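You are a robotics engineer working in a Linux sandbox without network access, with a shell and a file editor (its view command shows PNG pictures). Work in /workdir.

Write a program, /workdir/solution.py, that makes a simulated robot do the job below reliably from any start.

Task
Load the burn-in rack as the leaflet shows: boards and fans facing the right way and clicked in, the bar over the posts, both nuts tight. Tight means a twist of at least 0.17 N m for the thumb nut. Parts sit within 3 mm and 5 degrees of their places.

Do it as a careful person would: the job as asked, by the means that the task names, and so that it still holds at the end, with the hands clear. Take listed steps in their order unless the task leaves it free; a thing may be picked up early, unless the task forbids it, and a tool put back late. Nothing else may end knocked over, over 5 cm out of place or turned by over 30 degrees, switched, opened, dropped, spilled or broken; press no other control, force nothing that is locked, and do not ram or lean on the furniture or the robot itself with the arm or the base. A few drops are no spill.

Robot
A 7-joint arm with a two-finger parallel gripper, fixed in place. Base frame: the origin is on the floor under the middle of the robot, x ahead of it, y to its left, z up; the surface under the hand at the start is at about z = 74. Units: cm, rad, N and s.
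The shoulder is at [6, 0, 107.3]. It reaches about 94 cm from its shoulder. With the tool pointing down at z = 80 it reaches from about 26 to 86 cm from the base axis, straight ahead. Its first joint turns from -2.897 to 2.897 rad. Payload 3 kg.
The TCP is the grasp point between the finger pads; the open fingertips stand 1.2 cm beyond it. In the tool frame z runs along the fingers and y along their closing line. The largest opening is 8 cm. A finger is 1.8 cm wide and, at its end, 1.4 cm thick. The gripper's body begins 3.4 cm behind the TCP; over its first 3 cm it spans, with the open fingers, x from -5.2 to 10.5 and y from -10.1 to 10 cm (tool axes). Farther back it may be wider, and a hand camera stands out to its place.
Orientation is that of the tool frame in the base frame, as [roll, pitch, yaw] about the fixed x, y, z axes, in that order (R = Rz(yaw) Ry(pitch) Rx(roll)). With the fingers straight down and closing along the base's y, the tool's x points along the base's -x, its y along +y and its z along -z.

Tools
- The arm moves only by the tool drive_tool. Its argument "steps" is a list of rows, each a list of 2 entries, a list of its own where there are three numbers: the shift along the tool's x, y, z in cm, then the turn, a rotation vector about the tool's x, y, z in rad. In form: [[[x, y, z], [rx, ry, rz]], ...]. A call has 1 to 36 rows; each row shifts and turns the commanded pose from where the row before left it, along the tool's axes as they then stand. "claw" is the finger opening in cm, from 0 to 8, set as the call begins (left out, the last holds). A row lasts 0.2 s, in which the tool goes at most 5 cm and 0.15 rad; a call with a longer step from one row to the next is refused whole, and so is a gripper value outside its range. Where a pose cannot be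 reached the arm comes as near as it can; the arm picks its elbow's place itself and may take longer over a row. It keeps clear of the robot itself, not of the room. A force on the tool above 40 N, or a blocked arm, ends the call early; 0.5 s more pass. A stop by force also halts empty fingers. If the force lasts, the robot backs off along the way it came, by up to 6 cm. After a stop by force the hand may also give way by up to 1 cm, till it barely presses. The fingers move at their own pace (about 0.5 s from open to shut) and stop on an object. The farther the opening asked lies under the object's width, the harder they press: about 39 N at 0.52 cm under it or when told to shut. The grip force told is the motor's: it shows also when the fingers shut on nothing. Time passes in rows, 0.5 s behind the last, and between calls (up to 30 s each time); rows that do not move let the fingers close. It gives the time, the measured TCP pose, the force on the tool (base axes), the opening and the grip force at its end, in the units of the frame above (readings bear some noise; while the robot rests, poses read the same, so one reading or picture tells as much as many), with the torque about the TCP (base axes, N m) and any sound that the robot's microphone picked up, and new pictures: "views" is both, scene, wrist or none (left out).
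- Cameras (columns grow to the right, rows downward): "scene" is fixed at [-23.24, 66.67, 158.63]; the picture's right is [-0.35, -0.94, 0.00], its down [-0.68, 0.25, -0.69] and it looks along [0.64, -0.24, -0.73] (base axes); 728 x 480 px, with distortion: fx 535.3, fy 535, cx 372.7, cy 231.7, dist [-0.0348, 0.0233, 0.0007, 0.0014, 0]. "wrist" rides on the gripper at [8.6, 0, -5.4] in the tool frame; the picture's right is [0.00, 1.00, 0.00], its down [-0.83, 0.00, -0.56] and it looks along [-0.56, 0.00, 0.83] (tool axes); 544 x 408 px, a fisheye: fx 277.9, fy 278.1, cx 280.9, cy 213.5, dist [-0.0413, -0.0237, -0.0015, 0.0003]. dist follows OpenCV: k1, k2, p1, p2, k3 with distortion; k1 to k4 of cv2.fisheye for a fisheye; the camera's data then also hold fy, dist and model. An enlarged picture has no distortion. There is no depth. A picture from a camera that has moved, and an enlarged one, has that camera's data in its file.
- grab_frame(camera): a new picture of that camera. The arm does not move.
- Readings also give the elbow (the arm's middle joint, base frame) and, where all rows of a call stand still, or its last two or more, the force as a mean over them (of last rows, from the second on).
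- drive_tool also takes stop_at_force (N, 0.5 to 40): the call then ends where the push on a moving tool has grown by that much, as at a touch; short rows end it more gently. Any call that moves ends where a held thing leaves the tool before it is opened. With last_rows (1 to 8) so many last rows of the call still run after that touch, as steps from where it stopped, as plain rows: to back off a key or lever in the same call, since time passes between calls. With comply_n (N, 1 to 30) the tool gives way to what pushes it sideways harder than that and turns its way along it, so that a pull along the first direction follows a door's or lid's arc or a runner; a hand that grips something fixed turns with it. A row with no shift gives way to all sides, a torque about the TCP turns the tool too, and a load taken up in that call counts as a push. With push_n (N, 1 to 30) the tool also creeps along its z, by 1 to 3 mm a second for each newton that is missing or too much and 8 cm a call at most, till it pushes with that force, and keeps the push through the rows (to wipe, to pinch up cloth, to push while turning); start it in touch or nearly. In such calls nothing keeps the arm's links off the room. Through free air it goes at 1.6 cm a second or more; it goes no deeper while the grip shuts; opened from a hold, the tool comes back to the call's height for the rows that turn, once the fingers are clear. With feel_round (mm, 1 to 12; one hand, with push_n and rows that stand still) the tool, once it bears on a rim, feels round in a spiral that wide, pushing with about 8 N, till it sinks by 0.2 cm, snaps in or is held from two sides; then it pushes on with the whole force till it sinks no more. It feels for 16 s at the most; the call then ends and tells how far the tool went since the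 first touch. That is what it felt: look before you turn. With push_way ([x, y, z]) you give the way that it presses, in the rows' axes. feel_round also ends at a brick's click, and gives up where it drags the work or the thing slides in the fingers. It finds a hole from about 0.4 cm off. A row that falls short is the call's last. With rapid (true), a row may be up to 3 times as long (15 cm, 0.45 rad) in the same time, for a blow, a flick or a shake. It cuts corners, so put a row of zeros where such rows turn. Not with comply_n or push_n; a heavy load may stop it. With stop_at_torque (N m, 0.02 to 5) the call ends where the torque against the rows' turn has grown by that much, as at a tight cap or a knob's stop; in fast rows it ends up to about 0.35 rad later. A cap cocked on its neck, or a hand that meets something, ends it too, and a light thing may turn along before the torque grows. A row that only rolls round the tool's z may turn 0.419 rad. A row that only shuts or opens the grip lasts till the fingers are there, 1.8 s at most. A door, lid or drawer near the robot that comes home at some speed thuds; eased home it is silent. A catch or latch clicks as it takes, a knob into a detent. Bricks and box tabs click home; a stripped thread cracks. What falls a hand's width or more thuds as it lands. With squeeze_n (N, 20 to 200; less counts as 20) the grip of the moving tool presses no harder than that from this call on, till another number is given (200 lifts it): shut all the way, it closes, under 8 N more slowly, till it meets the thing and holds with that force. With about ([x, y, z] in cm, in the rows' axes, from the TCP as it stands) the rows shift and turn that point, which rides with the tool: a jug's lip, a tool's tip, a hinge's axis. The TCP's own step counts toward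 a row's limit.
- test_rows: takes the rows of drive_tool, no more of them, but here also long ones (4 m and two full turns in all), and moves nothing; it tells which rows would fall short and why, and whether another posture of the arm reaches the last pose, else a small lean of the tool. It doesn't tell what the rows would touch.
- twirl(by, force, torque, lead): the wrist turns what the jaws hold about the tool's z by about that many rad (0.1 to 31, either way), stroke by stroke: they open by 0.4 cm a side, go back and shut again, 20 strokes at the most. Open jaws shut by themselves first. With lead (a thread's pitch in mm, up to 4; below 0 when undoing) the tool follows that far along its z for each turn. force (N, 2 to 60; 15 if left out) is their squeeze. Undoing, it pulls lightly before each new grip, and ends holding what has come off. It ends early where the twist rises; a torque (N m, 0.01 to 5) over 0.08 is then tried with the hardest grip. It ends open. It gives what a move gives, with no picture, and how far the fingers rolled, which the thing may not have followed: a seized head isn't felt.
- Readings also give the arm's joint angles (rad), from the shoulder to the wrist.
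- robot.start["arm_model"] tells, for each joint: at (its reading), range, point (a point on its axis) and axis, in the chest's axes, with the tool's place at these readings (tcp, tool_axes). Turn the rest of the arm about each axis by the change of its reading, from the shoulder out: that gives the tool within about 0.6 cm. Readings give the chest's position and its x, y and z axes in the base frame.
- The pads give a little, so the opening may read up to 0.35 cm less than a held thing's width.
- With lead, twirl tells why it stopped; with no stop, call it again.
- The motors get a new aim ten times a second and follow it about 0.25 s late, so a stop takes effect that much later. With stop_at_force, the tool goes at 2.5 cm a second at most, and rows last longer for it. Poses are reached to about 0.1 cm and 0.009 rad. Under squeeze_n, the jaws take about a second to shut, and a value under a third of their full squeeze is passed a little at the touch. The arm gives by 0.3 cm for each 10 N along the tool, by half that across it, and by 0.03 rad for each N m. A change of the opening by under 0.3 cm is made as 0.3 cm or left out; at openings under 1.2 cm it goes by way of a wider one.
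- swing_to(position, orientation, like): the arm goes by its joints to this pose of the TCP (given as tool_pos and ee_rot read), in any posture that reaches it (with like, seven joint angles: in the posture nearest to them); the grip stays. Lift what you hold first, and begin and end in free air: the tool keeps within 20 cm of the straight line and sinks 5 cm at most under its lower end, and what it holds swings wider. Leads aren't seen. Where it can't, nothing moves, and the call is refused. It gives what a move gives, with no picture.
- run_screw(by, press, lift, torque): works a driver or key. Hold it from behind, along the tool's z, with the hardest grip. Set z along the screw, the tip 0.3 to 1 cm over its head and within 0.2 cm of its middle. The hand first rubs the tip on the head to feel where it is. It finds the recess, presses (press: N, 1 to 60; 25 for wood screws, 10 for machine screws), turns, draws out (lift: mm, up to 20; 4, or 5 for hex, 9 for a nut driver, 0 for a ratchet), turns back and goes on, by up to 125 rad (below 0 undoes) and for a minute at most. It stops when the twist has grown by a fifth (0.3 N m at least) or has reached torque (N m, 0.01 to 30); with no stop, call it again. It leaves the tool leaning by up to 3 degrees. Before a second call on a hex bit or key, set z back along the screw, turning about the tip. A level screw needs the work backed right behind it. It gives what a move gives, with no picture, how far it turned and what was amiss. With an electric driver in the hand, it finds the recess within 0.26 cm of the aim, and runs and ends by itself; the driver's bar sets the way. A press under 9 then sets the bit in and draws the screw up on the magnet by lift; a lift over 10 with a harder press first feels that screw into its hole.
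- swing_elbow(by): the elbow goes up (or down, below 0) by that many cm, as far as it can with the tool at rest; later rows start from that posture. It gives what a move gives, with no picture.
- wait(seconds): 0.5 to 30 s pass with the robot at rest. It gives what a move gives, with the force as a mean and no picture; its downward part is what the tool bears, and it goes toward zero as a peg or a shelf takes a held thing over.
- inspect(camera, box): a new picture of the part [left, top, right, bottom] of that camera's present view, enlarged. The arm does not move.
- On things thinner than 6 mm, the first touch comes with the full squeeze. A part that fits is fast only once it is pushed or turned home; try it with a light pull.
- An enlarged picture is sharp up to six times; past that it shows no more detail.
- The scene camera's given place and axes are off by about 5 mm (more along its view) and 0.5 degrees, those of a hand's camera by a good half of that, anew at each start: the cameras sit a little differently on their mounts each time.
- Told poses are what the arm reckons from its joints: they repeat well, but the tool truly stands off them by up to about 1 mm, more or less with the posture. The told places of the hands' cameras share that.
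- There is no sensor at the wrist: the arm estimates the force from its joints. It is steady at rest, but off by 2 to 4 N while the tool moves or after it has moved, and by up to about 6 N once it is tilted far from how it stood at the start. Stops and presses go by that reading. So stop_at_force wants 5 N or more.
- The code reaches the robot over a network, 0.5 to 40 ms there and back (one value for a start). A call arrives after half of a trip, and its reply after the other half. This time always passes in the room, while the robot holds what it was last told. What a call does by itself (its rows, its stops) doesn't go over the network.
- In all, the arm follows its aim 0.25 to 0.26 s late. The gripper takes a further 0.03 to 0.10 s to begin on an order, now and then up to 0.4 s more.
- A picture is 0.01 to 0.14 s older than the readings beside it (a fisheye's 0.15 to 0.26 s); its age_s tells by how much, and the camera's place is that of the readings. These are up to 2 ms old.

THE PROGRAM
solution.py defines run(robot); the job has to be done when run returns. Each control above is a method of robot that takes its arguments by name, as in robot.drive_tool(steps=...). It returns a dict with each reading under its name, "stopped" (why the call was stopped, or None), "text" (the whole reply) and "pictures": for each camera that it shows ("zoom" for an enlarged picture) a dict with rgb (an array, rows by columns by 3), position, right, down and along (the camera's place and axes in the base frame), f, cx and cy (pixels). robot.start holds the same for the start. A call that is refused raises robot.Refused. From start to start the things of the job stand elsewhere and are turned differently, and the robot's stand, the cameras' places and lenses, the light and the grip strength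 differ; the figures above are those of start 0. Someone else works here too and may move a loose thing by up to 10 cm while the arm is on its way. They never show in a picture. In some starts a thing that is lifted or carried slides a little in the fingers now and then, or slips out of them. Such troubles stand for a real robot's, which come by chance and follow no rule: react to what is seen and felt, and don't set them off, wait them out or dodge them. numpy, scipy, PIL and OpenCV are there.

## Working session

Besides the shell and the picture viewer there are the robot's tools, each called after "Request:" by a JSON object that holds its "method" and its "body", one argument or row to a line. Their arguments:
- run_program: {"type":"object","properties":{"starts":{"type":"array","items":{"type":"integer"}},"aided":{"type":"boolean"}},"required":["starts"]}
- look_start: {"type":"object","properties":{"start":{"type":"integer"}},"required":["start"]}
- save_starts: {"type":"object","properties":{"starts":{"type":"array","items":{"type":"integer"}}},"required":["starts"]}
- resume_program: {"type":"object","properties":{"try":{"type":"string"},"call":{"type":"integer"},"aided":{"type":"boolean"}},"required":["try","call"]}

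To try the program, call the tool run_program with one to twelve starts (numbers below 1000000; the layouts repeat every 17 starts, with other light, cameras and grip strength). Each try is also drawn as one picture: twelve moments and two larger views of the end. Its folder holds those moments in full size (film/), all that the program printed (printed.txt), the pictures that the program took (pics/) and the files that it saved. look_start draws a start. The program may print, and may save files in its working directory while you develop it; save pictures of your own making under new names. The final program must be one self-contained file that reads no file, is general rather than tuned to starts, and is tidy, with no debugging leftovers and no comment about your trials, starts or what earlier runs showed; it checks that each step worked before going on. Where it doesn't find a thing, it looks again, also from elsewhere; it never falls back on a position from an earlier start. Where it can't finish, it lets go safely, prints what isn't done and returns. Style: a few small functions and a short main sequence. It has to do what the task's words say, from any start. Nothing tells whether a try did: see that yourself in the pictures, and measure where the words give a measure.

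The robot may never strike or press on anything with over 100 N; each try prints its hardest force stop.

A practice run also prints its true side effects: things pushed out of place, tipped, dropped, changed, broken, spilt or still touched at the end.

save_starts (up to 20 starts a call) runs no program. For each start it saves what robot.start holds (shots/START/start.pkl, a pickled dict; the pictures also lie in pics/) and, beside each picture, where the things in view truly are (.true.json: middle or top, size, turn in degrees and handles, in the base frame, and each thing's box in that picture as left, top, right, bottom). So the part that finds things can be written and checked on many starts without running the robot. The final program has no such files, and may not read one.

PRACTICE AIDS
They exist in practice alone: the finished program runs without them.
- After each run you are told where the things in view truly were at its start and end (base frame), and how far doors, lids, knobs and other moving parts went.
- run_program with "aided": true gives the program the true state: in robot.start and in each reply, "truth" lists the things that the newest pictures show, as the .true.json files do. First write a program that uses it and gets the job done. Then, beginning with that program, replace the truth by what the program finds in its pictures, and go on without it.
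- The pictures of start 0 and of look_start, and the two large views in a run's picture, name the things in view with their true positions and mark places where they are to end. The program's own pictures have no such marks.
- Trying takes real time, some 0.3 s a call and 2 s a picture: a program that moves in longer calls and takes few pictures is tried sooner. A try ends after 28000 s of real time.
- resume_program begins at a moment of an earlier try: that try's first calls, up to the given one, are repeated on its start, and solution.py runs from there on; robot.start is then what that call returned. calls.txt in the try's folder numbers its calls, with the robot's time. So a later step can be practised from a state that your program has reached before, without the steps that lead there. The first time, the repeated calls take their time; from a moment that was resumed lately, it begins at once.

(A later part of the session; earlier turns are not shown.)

Request:
{"method": "run_program", "body": {
  "starts": [17,18,19,20,21,22,23,24,26,27,32,33]
}}

```text
start 17: the program ran to its end; ended at 70 s after 41 calls; force stops 0; side effects: none; picture: runs/030_start17/film.png
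truly, at the start (base frame, cm): card guide middle [58.5, 14.9, 76.1], turned -45.0 degrees; spacer sleeve middle [58.1, 37.1, 78.2], turned -45.0 degrees; card guide middle [59.9, 22.2, 76.1], turned 131.0 degrees; spacer sleeve middle [68.7, 26.5, 78.2], turned -45.0 degrees; hold-down bar middle [36.9, 44.2, 76.8], turned -49.0 degrees; burn-in board middle [18.5, 71.6, 79.4], turned -160.0 degrees; burn-in board middle [21.6, 72.8, 79.4], turned -160.0 degrees; burn-in board middle [24.7, 73.9, 79.4], turned -160.0 degrees; burn-in board middle [27.8, 75.0, 79.4], turned -160.0 degrees; burn-in board middle [30.9, 76.2, 79.4], turned -160.0 degrees; burn-in board middle [34.0, 77.3, 79.4], turned -160.0 degrees; cooling fan middle [65.1, 40.4, 78.2], turned -45.0 degrees; thumb nut middle [63.5, 34.4, 75.5], turned 62.0 degrees; cooling fan middle [72.0, 33.6, 78.2], turned -45.0 degrees; thumb nut middle [82.7, 28.8, 74.7], turned -121.0 degrees; fittings holder middle [65.9, 34.3, 75.1], turned -45.0 degrees
truly, at the end (base frame, cm): card guide middle [58.5, 14.9, 76.1], turned -45.0 degrees; spacer sleeve middle [58.1, 37.1, 78.2], turned -45.0 degrees; card guide middle [59.9, 22.2, 76.1], turned 131.0 degrees; spacer sleeve middle [68.7, 26.5, 78.2], turned -45.0 degrees; hold-down bar middle [36.9, 44.2, 76.8], turned -49.0 degrees; burn-in board middle [18.5, 71.6, 79.4], turned -160.0 degrees; burn-in board middle [21.6, 72.8, 79.4], turned -160.0 degrees; burn-in board middle [24.7, 73.9, 79.4], turned -160.0 degrees; burn-in board middle [27.8, 75.0, 79.4], turned -160.0 degrees; burn-in board middle [30.9, 76.2, 79.4], turned -160.0 degrees; burn-in board middle [34.0, 77.3, 79.4], turned -160.0 degrees; cooling fan middle [65.1, 40.4, 78.2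], turned -45.0 degrees; thumb nut middle [63.5, 34.4, 75.5], turned 62.0 degrees; cooling fan middle [72.0, 33.6, 78.2], turned -45.0 degrees; thumb nut middle [82.7, 28.8, 74.7], turned -121.0 degrees; fittings holder middle [65.9, 34.3, 75.1], turned -45.0 degrees
CRASH

start 18: the program ran to its end; ended at 3248 s after 1343 calls; force stops 0; side effects: none; picture: runs/030_start18/film.png
truly, at the start (base frame, cm): card guide middle [52.8, 21.1, 76.1], turned -59.0 degrees; spacer sleeve middle [55.2, 31.0, 78.2], turned -44.0 degrees; card guide middle [59.8, 44.3, 76.1], turned 43.0 degrees; spacer sleeve middle [66.0, 20.5, 78.2], turned -44.0 degrees; hold-down bar middle [29.6, 34.4, 76.8], turned -36.0 degrees; burn-in board middle [12.5, 53.0, 79.4], turned -123.0 degrees; burn-in board middle [14.3, 55.8, 79.4], turned -123.0 degrees; burn-in board middle [16.2, 58.5, 79.4], turned -123.0 degrees; burn-in board middle [18.0, 61.3, 79.4], turned -123.0 degrees; burn-in board middle [19.8, 64.0, 79.4], turned -123.0 degrees; burn-in board middle [21.6, 66.8, 79.4], turned -123.0 degrees; cooling fan middle [62.3, 34.3, 78.2], turned -44.0 degrees; thumb nut middle [58.7, 27.6, 75.5], turned -44.0 degrees; cooling fan middle [69.1, 27.6, 78.2], turned -44.0 degrees; thumb nut middle [74.6, 34.5, 74.7], turned 135.0 degrees; board holder middle [17.3, 60.3, 74.7], turned -33.0 degrees
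truly, at the end (base frame, cm): card guide middle [38.2, 45.3, 77.5], turned 135.0 degrees; spacer sleeve middle [55.2, 31.0, 78.2], turned -44.0 degrees; card guide middle [42.9, 49.9, 77.5], turned -45.0 degrees; spacer sleeve middle [66.0, 20.5, 78.2], turned -44.0 degrees; hold-down bar middle [29.6, 34.4, 76.8], turned -36.0 degrees; burn-in board middle [12.5, 53.0, 79.4], turned -123.0 degrees; burn-in board middle [14.4, 55.8, 79.4], turned -123.0 degrees; burn-in board middle [16.2, 58.5, 79.4], turned -123.0 degrees; burn-in board middle [46.2, 41.9, 80.8], turned -45.0 degrees; burn-in board middle [44.1, 44.0, 80.8], turned -45.0 degrees; burn-in board middle [28.1, 59.9, 75.5], turned -45.0 degrees; cooling fan middle [62.3, 34.3, 78.2], turned -44.0 degrees; thumb nut middle [58.7, 27.6, 75.5], turned -44.0 degrees; cooling fan middle [69.1, 27.6, 78.2], turned -44.0 degrees; thumb nut middle [74.6, 34.5, 74.7], turned 135.0 degrees; fittings holder middle [63.1, 28.2, 75.1], turned -44.0 degrees
failed 2 board
failed 3 board
failed 4 board
failed 5 board
CRASH

start 19: the program ran to its end; ended at 2760 s after 1335 calls; force stops 0; side effects: none; picture: runs/030_start19/film.png
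truly, at the start (base frame, cm): card guide middle [73.4, 28.2, 76.1], turned 116.0 degrees; spacer sleeve middle [54.7, 20.3, 78.2], turned -49.0 degrees; card guide middle [51.2, 10.3, 76.1], turned 150.0 degrees; spacer sleeve middle [64.5, 8.9, 78.2], turned -49.0 degrees; hold-down bar middle [36.1, 31.7, 76.8], turned -53.0 degrees; burn-in board middle [15.7, 51.3, 79.4], turned -123.0 degrees; burn-in board middle [17.6, 54.0, 79.4], turned -123.0 degrees; burn-in board middle [19.4, 56.8, 79.4], turned -123.0 degrees; burn-in board middle [21.2, 59.5, 79.4], turned -123.0 degrees; burn-in board middle [23.0, 62.3, 79.4], turned -123.0 degrees; burn-in board middle [24.8, 65.1, 79.4], turned -123.0 degrees; cooling fan middle [62.0, 23.0, 78.2], turned -49.0 degrees; thumb nut middle [58.7, 18.4, 75.5], turned 150.0 degrees; cooling fan middle [68.3, 15.8, 78.2], turned -49.0 degrees; thumb nut middle [60.4, 13.3, 75.5], turned 7.0 degrees; fittings holder middle [62.2, 16.9, 75.1], turned -49.0 degrees
truly, at the end (base frame, cm): card guide middle [38.2, 38.2, 77.5], turned 135.0 degrees; spacer sleeve middle [50.9, 33.1, 78.8], turned 54.0 degrees; card guide middle [42.8, 42.8, 77.5], turned -45.0 degrees; spacer sleeve middle [33.2, 50.8, 78.8], turned -7.0 degrees; hold-down bar middle [42.1, 42.0, 85.1], turned 135.0 degrees; burn-in board middle [46.2, 34.8, 80.8], turned -45.0 degrees; burn-in board middle [44.1, 36.9, 80.8], turned -45.0 degrees; burn-in board middle [42.0, 39.0, 80.8], turned -45.0 degrees; burn-in board middle [39.9, 41.1, 80.8], turned -45.0 degrees; burn-in board middle [37.8, 43.3, 80.8], turned -45.0 degrees; burn-in board middle [35.6, 45.4, 80.8], turned -45.0 degrees; cooling fan middle [42.4, 48.3, 78.8], turned -45.0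 degrees; thumb nut middle [33.2, 50.8, 83.8], turned 68.0 degrees; cooling fan middle [48.3, 42.3, 78.8], turned -45.0 degrees; thumb nut middle [50.8, 33.2, 83.8], turned 18.0 degrees; leaflet middle [55.6, 64.9, 87.3], turned -65.0 degrees
The rack is loaded.

start 20: the program ran to its end; ended at 3078 s after 1219 calls; force stops 0; side effects: none; picture: runs/030_start20/film.png
truly, at the start (base frame, cm): card guide middle [54.1, 4.6, 76.1], turned 126.0 degrees; spacer sleeve middle [50.1, 23.0, 78.2], turned -50.0 degrees; card guide middle [69.7, 35.4, 76.1], turned -67.0 degrees; spacer sleeve middle [59.8, 11.5, 78.2], turned -50.0 degrees; hold-down bar middle [29.4, 30.1, 76.8], turned -54.0 degrees; burn-in board middle [10.6, 47.5, 79.4], turned -102.0 degrees; burn-in board middle [11.2, 50.7, 79.4], turned -102.0 degrees; burn-in board middle [11.9, 54.0, 79.4], turned -102.0 degrees; burn-in board middle [12.6, 57.2, 79.4], turned -102.0 degrees; burn-in board middle [13.3, 60.4, 79.4], turned -102.0 degrees; burn-in board middle [14.0, 63.6, 79.4], turned -102.0 degrees; cooling fan middle [57.5, 25.6, 78.2], turned -50.0 degrees; thumb nut middle [54.5, 21.4, 75.5], turned 4.0 degrees; cooling fan middle [63.6, 18.2, 78.2], turned -50.0 degrees; thumb nut middle [77.1, 16.5, 74.7], turned 48.0 degrees; fittings holder middle [57.6, 19.5, 75.1], turned -50.0 degrees
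truly, at the end (base frame, cm): card guide middle [39.3, 39.3, 77.5], turned -45.0 degrees; spacer sleeve middle [50.1, 23.0, 78.2], turned -50.0 degrees; card guide middle [34.6, 34.7, 77.5], turned 135.0 degrees; spacer sleeve middle [59.8, 11.5, 78.2], turned -50.0 degrees; hold-down bar middle [29.4, 30.1, 76.8], turned -54.0 degrees; burn-in board middle [40.6, 33.4, 80.8], turned -45.0 degrees; burn-in board middle [38.5, 35.5, 80.8], turned -45.0 degrees; burn-in board middle [36.3, 37.6, 80.8], turned -45.0 degrees; burn-in board middle [34.2, 39.7, 80.8], turned -45.0 degrees; burn-in board middle [48.4, 45.4, 74.5], turned 137.0 degrees; burn-in board middle [32.1, 41.9, 80.8], turned -45.0 degrees; cooling fan middle [57.5, 25.6, 78.2], turned -50.0 degrees; thumb nut middle [54.5, 21.4, 75.5], turned 4.0 degrees; cooling fan middle [63.6, 18.2, 78.2], turned -50.0 degrees; thumb nut middle [77.1, 16.5, 74.7], turned 48.0 degrees; fittings holder middle [57.6, 19.5, 75.1], turned -50.0 degrees
CRASH

start 21: the program ran to its end; ended at 2967 s after 1205 calls; force stops 0; side effects: bi board0 on the floor; picture: runs/030_start21/film.png
truly, at the start (base frame, cm): card guide middle [52.8, 21.8, 76.1], turned 49.0 degrees; spacer sleeve middle [61.4, 18.5, 78.2], turned -33.0 degrees; card guide middle [63.6, 4.9, 76.1], turned -48.0 degrees; spacer sleeve middle [73.9, 10.3, 78.2], turned -33.0 degrees; hold-down bar middle [35.4, 28.2, 76.8], turned 118.0 degrees; burn-in board middle [13.4, 41.9, 79.4], turned -128.0 degrees; burn-in board middle [15.4, 44.5, 79.4], turned -128.0 degrees; burn-in board middle [17.4, 47.1, 79.4], turned -128.0 degrees; burn-in board middle [19.5, 49.7, 79.4], turned -128.0 degrees; burn-in board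 middle [21.5, 52.3, 79.4], turned -128.0 degrees; burn-in board middle [23.5, 54.9, 79.4], turned -128.0 degrees; cooling fan middle [67.7, 23.1, 78.2], turned -33.0 degrees; thumb nut middle [65.5, 15.8, 75.5], turned -33.0 degrees; cooling fan middle [75.7, 17.8, 78.2], turned -33.0 degrees; thumb nut middle [69.8, 13.0, 75.5], turned -33.0 degrees; board holder middle [18.7, 48.8, 74.7], turned -38.0 degrees
truly, at the end (base frame, cm): card guide middle [41.7, 34.7, 77.5], turned 135.0 degrees; spacer sleeve middle [61.4, 18.5, 78.2], turned -33.0 degrees; card guide middle [46.4, 39.3, 77.5], turned -45.0 degrees; spacer sleeve middle [73.9, 10.3, 78.2], turned -33.0 degrees; hold-down bar middle [35.4, 28.2, 76.8], turned 118.0 degrees; burn-in board middle [45.5, 35.5, 80.8], turned -45.0 degrees; burn-in board middle [43.4, 37.6, 80.8], turned -45.0 degrees; burn-in board middle [41.3, 39.7, 80.8], turned -45.0 degrees; burn-in board middle [29.8, 27.5, 74.5], turned 37.0 degrees; burn-in board middle [39.2, 41.9, 80.8], turned -45.0 degrees; cooling fan middle [67.7, 23.1, 78.2], turned -33.0 degrees; thumb nut middle [65.5, 15.8, 75.5], turned -33.0 degrees; cooling fan middle [75.7, 17.8, 78.2], turned -33.0 degrees; thumb nut middle [69.8, 13.0, 75.5], turned -33.0 degrees; fittings holder middle [69.6, 17.3, 75.1], turned -33.0 degrees
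CRASH

start 22: the program ran to its end; ended at 1988 s after 774 calls; force stops 0; side effects: bi board5 is still touched; picture: runs/030_start22/film.png
truly, at the start (base frame, cm): card guide middle [58.1, 18.5, 76.1], turned -35.0 degrees; spacer sleeve middle [66.4, 28.4, 78.2], turned -24.0 degrees; card guide middle [59.8, 36.4, 76.1], turned -135.0 degrees; spacer sleeve middle [80.1, 22.1, 78.2], turned -24.0 degrees; hold-down bar middle [41.1, 41.7, 76.8], turned -40.0 degrees; burn-in board middle [25.3, 55.2, 79.4], turned -110.0 degrees; burn-in board middle [26.5, 58.3, 79.4], turned -110.0 degrees; burn-in board middle [27.6, 61.4, 79.4], turned -110.0 degrees; burn-in board middle [28.8, 64.5, 79.4], turned -110.0 degrees; burn-in board middle [29.9, 67.6, 79.4], turned -110.0 degrees; burn-in board middle [31.0, 70.7, 79.4], turned -110.0 degrees; cooling fan middle [71.9, 33.9, 78.2], turned -24.0 degrees; thumb nut middle [70.9, 26.3, 75.5], turned -24.0 degrees; cooling fan middle [80.7, 29.9, 78.2], turned -24.0 degrees; thumb nut middle [76.2, 26.2, 75.5], turned 77.0 degrees; board holder middle [28.4, 63.4, 74.7], turned -20.0 degrees
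truly, at the end (base frame, cm): card guide middle [49.9, 49.9, 77.5], turned -45.0 degrees; spacer sleeve middle [66.4, 28.4, 78.2], turned -24.0 degrees; card guide middle [45.3, 45.3, 77.5], turned 135.0 degrees; spacer sleeve middle [80.1, 22.1, 78.2], turned -24.0 degrees; hold-down bar middle [41.1, 41.7, 76.8], turned -40.0 degrees; burn-in board middle [57.2, 32.7, 75.5], turned -45.0 degrees; burn-in board middle [42.7, 52.5, 80.8], turned -45.0 degrees; burn-in board middle [27.6, 61.3, 79.4], turned -110.0 degrees; burn-in board middle [28.7, 64.4, 79.4], turned -110.0 degrees; burn-in board middle [29.9, 67.5, 79.4], turned -110.0 degrees; burn-in board middle [10.0, 12.8, 7.6], turned 53.0 degrees; cooling fan middle [71.9, 33.9, 78.2], turned -24.0 degrees; thumb nut middle [70.9, 26.3, 75.5], turned -24.0 degrees; cooling fan middle [80.7, 29.9, 78.2], turned -24.0 degrees; thumb nut middle [76.2, 26.2, 75.5], turned 77.0 degrees; fittings holder middle [74.7, 28.4, 75.1], turned -24.0 degrees
CRASH

start 23: the program ran to its end; ended at 2228 s after 923 calls; force stops 0; side effects: bi board1 on the floor; bi board2 on the floor; bi board5 on the floor; picture: runs/030_start23/film.png
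truly, at the start (base frame, cm): card guide middle [45.1, 3.4, 76.1], turned -37.0 degrees; spacer sleeve middle [56.8, 24.0, 78.2], turned -49.0 degrees; card guide middle [61.1, 2.6, 76.1], turned 101.0 degrees; spacer sleeve middle [66.6, 12.6, 78.2], turned -49.0 degrees; hold-down bar middle [36.4, 22.5, 76.8], turned -35.0 degrees; burn-in board middle [14.9, 50.8, 79.4], turned -126.0 degrees; burn-in board middle [16.8, 53.5, 79.4], turned -126.0 degrees; burn-in board middle [18.7, 56.2, 79.4], turned -126.0 degrees; burn-in board middle [20.7, 58.9, 79.4], turned -126.0 degrees; burn-in board middle [22.6, 61.5, 79.4], turned -126.0 degrees; burn-in board middle [24.5, 64.2, 79.4], turned -126.0 degrees; cooling fan middle [64.1, 26.7, 78.2], turned -49.0 degrees; thumb nut middle [60.0, 20.3, 75.5], turned -49.0 degrees; cooling fan middle [70.4, 19.4, 78.2], turned -49.0 degrees; thumb nut middle [63.4, 16.3, 75.5], turned -49.0 degrees
truly, at the end (base frame, cm): card guide middle [34.7, 34.6, 77.5], turned 135.0 degrees; spacer sleeve middle [56.9, 24.0, 78.2], turned -49.0 degrees; card guide middle [39.3, 39.3, 77.5], turned -45.0 degrees; spacer sleeve middle [66.6, 12.6, 78.2], turned -49.0 degrees; hold-down bar middle [36.4, 22.5, 76.8], turned -35.0 degrees; burn-in board middle [20.5, 37.8, 74.5], turned -142.0 degrees; burn-in board middle [33.4, 34.4, 0.5], turned -138.0 degrees; burn-in board middle [19.6, 45.6, 76.8], turned -3.0 degrees; burn-in board middle [16.2, 52.9, 74.5], turned -88.0 degrees; cooling fan middle [64.1, 26.7, 78.2], turned -49.0 degrees; thumb nut middle [60.1, 20.3, 75.5], turned -49.0 degrees; cooling fan middle [70.4, 19.4, 78.2], turned -49.0 degrees; thumb nut middle [63.4, 16.3, 75.5], turned -49.0 degrees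; fittings holder middle [64.4, 20.6, 75.1], turned -49.0 degrees
CRASH

start 24: the program ran to its end; ended at 3864 s after 1812 calls; force stops 0; side effects: bi nut0 is still touched; picture: runs/030_start24/film.png
truly, at the start (base frame, cm): card guide middle [68.1, 6.6, 76.1], turned -54.0 degrees; spacer sleeve middle [59.7, 31.3, 78.2], turned -53.0 degrees; card guide middle [46.4, 29.1, 76.1], turned -35.0 degrees; spacer sleeve middle [68.7, 19.3, 78.2], turned -53.0 degrees; hold-down bar middle [38.7, 26.7, 76.8], turned -49.0 degrees; burn-in board middle [23.4, 58.0, 79.4], turned -117.0 degrees; burn-in board middle [24.9, 61.0, 79.4], turned -117.0 degrees; burn-in board middle [26.4, 63.9, 79.4], turned -117.0 degrees; burn-in board middle [27.9, 66.8, 79.4], turned -117.0 degrees; burn-in board middle [29.4, 69.8, 79.4], turned -117.0 degrees; burn-in board middle [30.9, 72.7, 79.4], turned -117.0 degrees; cooling fan middle [67.2, 33.5, 78.2], turned -53.0 degrees; thumb nut middle [64.4, 28.6, 75.5], turned 77.0 degrees; cooling fan middle [72.9, 25.9, 78.2], turned -53.0 degrees; thumb nut middle [65.8, 23.2, 75.5], turned -53.0 degrees; fittings holder middle [67.0, 27.4, 75.1], turned -53.0 degrees
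truly, at the end (base frame, cm): card guide middle [46.4, 46.4, 77.5], turned -45.0 degrees; spacer sleeve middle [54.4, 36.6, 78.8], turned 20.0 degrees; card guide middle [41.8, 41.8, 77.5], turned 135.0 degrees; spacer sleeve middle [36.7, 54.4, 78.8], turned -7.0 degrees; hold-down bar middle [45.6, 45.5, 85.1], turned -45.0 degrees; burn-in board middle [49.8, 38.3, 80.8], turned -45.0 degrees; burn-in board middle [47.7, 40.5, 80.8], turned -45.0 degrees; burn-in board middle [45.5, 42.6, 80.8], turned -45.0 degrees; burn-in board middle [43.4, 44.7, 80.8], turned -45.0 degrees; burn-in board middle [41.3, 46.8, 80.8], turned -45.0 degrees; burn-in board middle [39.2, 48.9, 80.8], turned -45.0 degrees; cooling fan middle [51.8, 45.9, 78.8], turned -45.0 degrees; thumb nut middle [63.4, 32.6, 77.9], turned -68.0 degrees; cooling fan middle [45.9, 51.8, 78.8], turned -45.0 degrees; thumb nut middle [36.7, 54.4, 83.8], turned -93.0 degrees; fittings holder middle [67.0, 27.4, 75.1], turned -53.0 degrees
CRASH

start 26: the program ran to its end; ended at 2376 s after 1233 calls; force stops 0; side effects: none; picture: runs/030_start26/film.png
truly, at the start (base frame, cm): card guide middle [49.7, 14.6, 76.1], turned 112.0 degrees; spacer sleeve middle [56.8, 29.0, 78.2], turned -52.0 degrees; card guide middle [33.0, 34.1, 76.1], turned -50.0 degrees; spacer sleeve middle [66.0, 17.2, 78.2], turned -52.0 degrees; hold-down bar middle [30.6, 30.6, 76.8], turned -45.0 degrees; burn-in board middle [14.9, 45.5, 79.4], turned -140.0 degrees; burn-in board middle [17.4, 47.6, 79.4], turned -140.0 degrees; burn-in board middle [20.0, 49.7, 79.4], turned -140.0 degrees; burn-in board middle [22.5, 51.8, 79.4], turned -140.0 degrees; burn-in board middle [25.0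, 53.9, 79.4], turned -140.0 degrees; burn-in board middle [27.6, 56.0, 79.4], turned -140.0 degrees; cooling fan middle [64.2, 31.4, 78.2], turned -52.0 degrees; thumb nut middle [59.8, 25.1, 75.5], turned -52.0 degrees; cooling fan middle [72.9, 30.2, 75.2], turned 127.0 degrees; thumb nut middle [82.0, 17.5, 74.7], turned 1.0 degrees
truly, at the end (base frame, cm): card guide middle [42.9, 42.8, 77.5], turned -45.0 degrees; spacer sleeve middle [33.1, 50.8, 78.8], turned -39.0 degrees; card guide middle [38.2, 38.2, 77.5], turned 135.0 degrees; spacer sleeve middle [50.9, 33.1, 78.8], turned 52.0 degrees; hold-down bar middle [35.9, 36.4, 76.8], turned -46.0 degrees; burn-in board middle [46.2, 34.8, 80.8], turned -45.0 degrees; burn-in board middle [44.1, 36.9, 80.8], turned -45.0 degrees; burn-in board middle [42.0, 39.0, 80.8], turned -45.0 degrees; burn-in board middle [39.9, 41.2, 80.8], turned -45.0 degrees; burn-in board middle [37.8, 43.3, 80.8], turned -45.0 degrees; burn-in board middle [35.6, 45.4, 80.8], turned -45.0 degrees; cooling fan middle [48.3, 42.4, 78.8], turned -45.0 degrees; thumb nut middle [59.8, 25.1, 75.5], turned -52.0 degrees; cooling fan middle [42.4, 48.3, 78.8], turned -45.0 degrees; thumb nut middle [82.0, 17.5, 74.7], turned 1.0 degrees; leaflet middle [47.4, 64.8, 87.3], turned -44.0 degrees
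failed 12 bar
The rack is loaded.

start 27: the program ran to its end; ended at 3105 s after 1322 calls; force stops 0; side effects: none; picture: runs/030_start27/film.png
truly, at the start (base frame, cm): card guide middle [44.6, 6.4, 76.1], turned 128.0 degrees; spacer sleeve middle [62.9, 12.6, 78.2], turned -47.0 degrees; card guide middle [63.2, 0.5, 76.1], turned 150.0 degrees; spacer sleeve middle [73.1, 1.7, 78.2], turned -47.0 degrees; hold-down bar middle [38.6, 21.8, 76.8], turned 133.0 degrees; burn-in board middle [15.9, 44.2, 79.4], turned -169.0 degrees; burn-in board middle [19.2, 44.8, 79.4], turned -169.0 degrees; burn-in board middle [22.4, 45.5, 79.4], turned -169.0 degrees; burn-in board middle [25.6, 46.1, 79.4], turned -169.0 degrees; burn-in board middle [28.9, 46.8, 79.4], turned -169.0 degrees; burn-in board middle [32.1, 47.4, 79.4], turned -169.0 degrees; cooling fan middle [70.0, 15.6, 78.2], turned -47.0 degrees; thumb nut middle [66.2, 9.0, 75.5], turned -47.0 degrees; cooling fan middle [76.6, 8.6, 78.2], turned -47.0 degrees; thumb nut middle [69.8, 5.3, 75.5], turned -47.0 degrees; leaflet middle [62.2, 46.1, 87.3], turned -40.0 degrees
truly, at the end (base frame, cm): card guide middle [41.7, 27.6, 77.5], turned 135.0 degrees; spacer sleeve middle [62.9, 12.6, 78.2], turned -47.0 degrees; card guide middle [46.4, 32.2, 77.5], turned -45.0 degrees; spacer sleeve middle [73.1, 1.7, 78.2], turned -47.0 degrees; hold-down bar middle [38.6, 21.8, 76.8], turned 133.0 degrees; burn-in board middle [22.1, 42.6, 75.4], turned 93.0 degrees; burn-in board middle [47.7, 26.3, 80.8], turned -45.0 degrees; burn-in board middle [45.5, 28.4, 80.8], turned -46.0 degrees; burn-in board middle [43.4, 30.5, 80.8], turned -45.0 degrees; burn-in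 board middle [41.3, 32.7, 80.8], turned -45.0 degrees; burn-in board middle [39.2, 34.8, 80.8], turned -45.0 degrees; cooling fan middle [45.9, 37.7, 78.8], turned -45.0 degrees; thumb nut middle [66.2, 9.0, 75.5], turned -47.0 degrees; cooling fan middle [55.1, 36.0, 76.2], turned -42.0 degrees; thumb nut middle [69.8, 5.3, 75.5], turned -47.0 degrees; board holder middle [24.6, 45.7, 74.7], turned -79.0 degrees
failed 7 board
CRASH

start 32: the program ran to its end; ended at 2521 s after 1081 calls; force stops 1, the hardest at 41 N; side effects: bi board0 on the floor; picture: runs/030_start32/film.png
truly, at the start (base frame, cm): card guide middle [52.3, 16.9, 76.1], turned 149.0 degrees; spacer sleeve middle [65.2, 33.5, 78.2], turned -55.0 degrees; card guide middle [55.1, 24.1, 76.1], turned -58.0 degrees; spacer sleeve middle [73.8, 21.2, 78.2], turned -55.0 degrees; hold-down bar middle [38.2, 42.1, 76.8], turned -38.0 degrees; burn-in board middle [20.4, 61.9, 79.4], turned -141.0 degrees; burn-in board middle [23.0, 64.0, 79.4], turned -141.0 degrees; burn-in board middle [25.6, 66.1, 79.4], turned -141.0 degrees; burn-in board middle [28.1, 68.1, 79.4], turned -141.0 degrees; burn-in board middle [30.7, 70.2, 79.4], turned -141.0 degrees; burn-in board middle [33.3, 72.3, 79.4], turned -141.0 degrees; cooling fan middle [70.5, 42.3, 75.8], turned -134.0 degrees; thumb nut middle [60.4, 37.3, 75.0], turned -111.0 degrees; cooling fan middle [78.2, 27.6, 78.2], turned -55.0 degrees; thumb nut middle [71.0, 25.2, 75.5], turned -55.0 degrees
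truly, at the end (base frame, cm): card guide middle [49.9, 49.9, 77.5], turned -45.0 degrees; spacer sleeve middle [65.2, 33.5, 78.2], turned -55.0 degrees; card guide middle [45.3, 45.3, 77.5], turned 135.0 degrees; spacer sleeve middle [73.8, 21.2, 78.2], turned -55.0 degrees; hold-down bar middle [38.2, 42.1, 76.8], turned -38.0 degrees; burn-in board middle [22.7, -5.8, 4.4], turned 163.0 degrees; burn-in board middle [51.2, 44.0, 80.8], turned -45.0 degrees; burn-in board middle [49.2, 46.1, 80.9], turned -45.0 degrees; burn-in board middle [47.0, 48.2, 80.8], turned -45.0 degrees; burn-in board middle [44.8, 50.3, 80.8], turned -45.0 degrees; burn-in board middle [42.7, 52.5, 80.8], turned -45.0 degrees; cooling fan middle [70.5, 42.3, 75.8], turned -134.0 degrees; thumb nut middle [60.7, 37.5, 75.0], turned -117.0 degrees; cooling fan middle [78.2, 27.6, 78.2], turned -55.0 degrees; thumb nut middle [71.0, 25.2, 75.5], turned -55.0 degrees; board holder middle [42.3, 39.6, 81.1], turned 5.0 degrees
CRASH

start 33: the program ran to its end; ended at 3717 s after 1632 calls; force stops 0; side effects: none; picture: runs/030_start33/film.png
truly, at the start (base frame, cm): card guide middle [56.0, 16.8, 76.1], turned 138.0 degrees; spacer sleeve middle [59.3, 35.4, 78.2], turned -53.0 degrees; card guide middle [59.3, 20.9, 76.1], turned -41.0 degrees; spacer sleeve middle [68.4, 23.4, 78.2], turned -53.0 degrees; hold-down bar middle [33.3, 36.3, 76.8], turned -40.0 degrees; burn-in board middle [14.9, 71.7, 79.4], turned -166.0 degrees; burn-in board middle [18.1, 72.5, 79.4], turned -166.0 degrees; burn-in board middle [21.3, 73.3, 79.4], turned -166.0 degrees; burn-in board middle [24.5, 74.1, 79.4], turned -166.0 degrees; burn-in board middle [27.7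, 74.9, 79.4], turned -166.0 degrees; burn-in board middle [30.9, 75.7, 79.4], turned -166.0 degrees; cooling fan middle [60.3, 55.3, 75.2], turned -116.0 degrees; thumb nut middle [62.6, 36.5, 75.5], turned -64.0 degrees; cooling fan middle [72.6, 30.0, 78.2], turned -53.0 degrees; thumb nut middle [65.4, 27.3, 75.5], turned -53.0 degrees; fittings holder middle [66.7, 31.5, 75.1], turned -53.0 degrees
truly, at the end (base frame, cm): card guide middle [46.4, 53.4, 77.5], turned -45.0 degrees; spacer sleeve middle [59.3, 35.4, 78.2], turned -52.0 degrees; card guide middle [41.7, 48.8, 77.5], turned -45.0 degrees; spacer sleeve middle [68.4, 23.4, 78.2], turned -53.0 degrees; hold-down bar middle [33.3, 36.3, 76.8], turned -40.0 degrees; burn-in board middle [47.7, 47.5, 80.8], turned -45.0 degrees; burn-in board middle [45.5, 49.6, 80.8], turned -45.0 degrees; burn-in board middle [53.1, 61.0, 74.7], turned -42.0 degrees; burn-in board middle [43.4, 51.8, 80.8], turned -45.0 degrees; burn-in board middle [41.3, 53.9, 80.8], turned -45.0 degrees; burn-in board middle [39.2, 56.0, 80.8], turned -45.0 degrees; cooling fan middle [45.9, 58.9, 78.8], turned -45.0 degrees; thumb nut middle [62.6, 36.5, 75.5], turned -64.0 degrees; cooling fan middle [72.6, 29.9, 78.2], turned -53.0 degrees; thumb nut middle [65.4, 27.3, 75.5], turned -53.0 degrees; fittings holder middle [66.7, 31.5, 75.1], turned -53.0 degrees
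failed 7 board
CRASH
```

```bash
cd /workdir && ls && wc -l src/* && ls runs | tail -30 && nproc && free -g
```

```text
__pycache__
build.sh
dev
mont.py
pics
res.sh
runs
shots
show.py
solution.py
src
start0
v
  164 src/a_geom.py
  138 src/b_shapes.py
  274 src/c_vision.py
  176 src/d_arm.py
  197 src/e_world.py
  210 src/f_cell.py
  151 src/g_grasp.py
  358 src/h_job.py
 1668 total
027_start11
027_start12
027_start5
027_start7
027_start9
028_start10
029_start10
029_start11
029_start13
029_start14
029_start15
029_start16
029_start2
029_start3
029_start4
029_start6
029_start8
029_start9
030_start17
030_start18
030_start19
030_start20
030_start21
030_start22
030_start23
030_start24
030_start26
030_start27
030_start32
030_start33
2
               total        used        free      shared  buff/cache   available
Mem:               3           0           2           0           0           3
Swap:              0           0           0
```

```bash
cd /workdir && for d in runs/030_start*; do echo "== $d"; tail -n 6 $d/log.txt | cut -c1-200; done
```

```text
== runs/030_start17
    ~~~~~~~~^^
  File "solution.py", line 1713, in watchdog
    if _time.time() - _STATE.get("t", _time.time()) > 400 or _time.time() - _T0 > 5500: raise RuntimeError("watchdog")
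                                                                                        ^^^^^^^^^^^^^^^^^^^^^^^^^^^^^^
RuntimeError: watchdog

== runs/030_start18
    ~~~~~~~~^^
  File "solution.py", line 1713, in watchdog
    if _time.time() - _STATE.get("t", _time.time()) > 400 or _time.time() - _T0 > 5500: raise RuntimeError("watchdog")
                                                                                        ^^^^^^^^^^^^^^^^^^^^^^^^^^^^^^
RuntimeError: watchdog

== runs/030_start19
2960s c1335 v245 sits fan [0.85 0.36] [-0.06  0.01  0.13] [-0.01  0.7  -0.01]
2965s c1335 v245 sits sleeve [0.91] [ 0.03 -0.06  0.06] [ 0.17  0.01 -0.01]
2971s c1335 v245 sits sleeve [0.71] [ 0.02 -0.    0.09] [ 0.04 -0.01 -0.  ]
2977s c1335 v245 sits bar [0.86] [ 0.05 -0.05  0.03] [-0.14  0.11 -0.05]
2982s c1335 v245 sits nut [0.91] [ 0.02 -0.05  0.06] [-0.14 -0.23 -0.04]
2987s c1335 v245 sits nut [0.86] [-0.03  0.01  0.01] [ 0.2   0.09 -0.01]
== runs/030_start20
    ~~~~~~~~^^
  File "solution.py", line 1713, in watchdog
    if _time.time() - _STATE.get("t", _time.time()) > 400 or _time.time() - _T0 > 5500: raise RuntimeError("watchdog")
                                                                                        ^^^^^^^^^^^^^^^^^^^^^^^^^^^^^^
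RuntimeError: watchdog

== runs/030_start21
    ~~~~~~~~^^
  File "solution.py", line 1713, in watchdog
    if _time.time() - _STATE.get("t", _time.time()) > 400 or _time.time() - _T0 > 5500: raise RuntimeError("watchdog")
                                                                                        ^^^^^^^^^^^^^^^^^^^^^^^^^^^^^^
RuntimeError: watchdog

== runs/030_start22
    ~~~~~~~~^^
  File "solution.py", line 1713, in watchdog
    if _time.time() - _STATE.get("t", _time.time()) > 400 or _time.time() - _T0 > 5500: raise RuntimeError("watchdog")
                                                                                        ^^^^^^^^^^^^^^^^^^^^^^^^^^^^^^
RuntimeError: watchdog

== runs/030_start23
    ~~~~~~~~^^
  File "solution.py", line 1713, in watchdog
    if _time.time() - _STATE.get("t", _time.time()) > 400 or _time.time() - _T0 > 5500: raise RuntimeError("watchdog")
                                                                                        ^^^^^^^^^^^^^^^^^^^^^^^^^^^^^^
RuntimeError: watchdog

== runs/030_start24
    ~~~~~~~~^^
  File "solution.py", line 1713, in watchdog
    if _time.time() - _STATE.get("t", _time.time()) > 400 or _time.time() - _T0 > 5500: raise RuntimeError("watchdog")
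                                                                                        ^^^^^^^^^^^^^^^^^^^^^^^^^^^^^^
RuntimeError: watchdog

== runs/030_start26
3256s c1233 v249 sits board [0.79] [0.05 0.03 0.11] [ 0.3   0.32 -0.17]
3260s c1233 v249 sits board [0.80] [0.03 0.02 0.09] [ 0.15  0.34 -0.3 ]
3265s c1233 v249 sits fan [0.88 0.55] [0.02 0.01 0.1 ] [ 0.37 -0.28 -0.28]
3272s c1233 v249 sits fan [0.91 0.60] [0.01 0.03 0.09] [ 0.45 -0.03 -0.19]
3276s c1233 v249 sits sleeve [0.95] [-0.06 -0.06  0.07] [-0.    0.51  0.06]
3280s c1233 v249 sits sleeve [0.91] [ 0.03 -0.06  0.06] [-0.2  -0.05  0.03]
== runs/030_start27
    ~~~~~~~~^^
  File "solution.py", line 1713, in watchdog
    if _time.time() - _STATE.get("t", _time.time()) > 400 or _time.time() - _T0 > 5500: raise RuntimeError("watchdog")
                                                                                        ^^^^^^^^^^^^^^^^^^^^^^^^^^^^^^
RuntimeError: watchdog

== runs/030_start32
    ~~~~~~~~^^
  File "solution.py", line 1713, in watchdog
    if _time.time() - _STATE.get("t", _time.time()) > 400 or _time.time() - _T0 > 5500: raise RuntimeError("watchdog")
                                                                                        ^^^^^^^^^^^^^^^^^^^^^^^^^^^^^^
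RuntimeError: watchdog

== runs/030_start33
    ~~~~~~~~^^
  File "solution.py", line 1713, in watchdog
    if _time.time() - _STATE.get("t", _time.time()) > 400 or _time.time() - _T0 > 5500: raise RuntimeError("watchdog")
                                                                                        ^^^^^^^^^^^^^^^^^^^^^^^^^^^^^^
RuntimeError: watchdog
```

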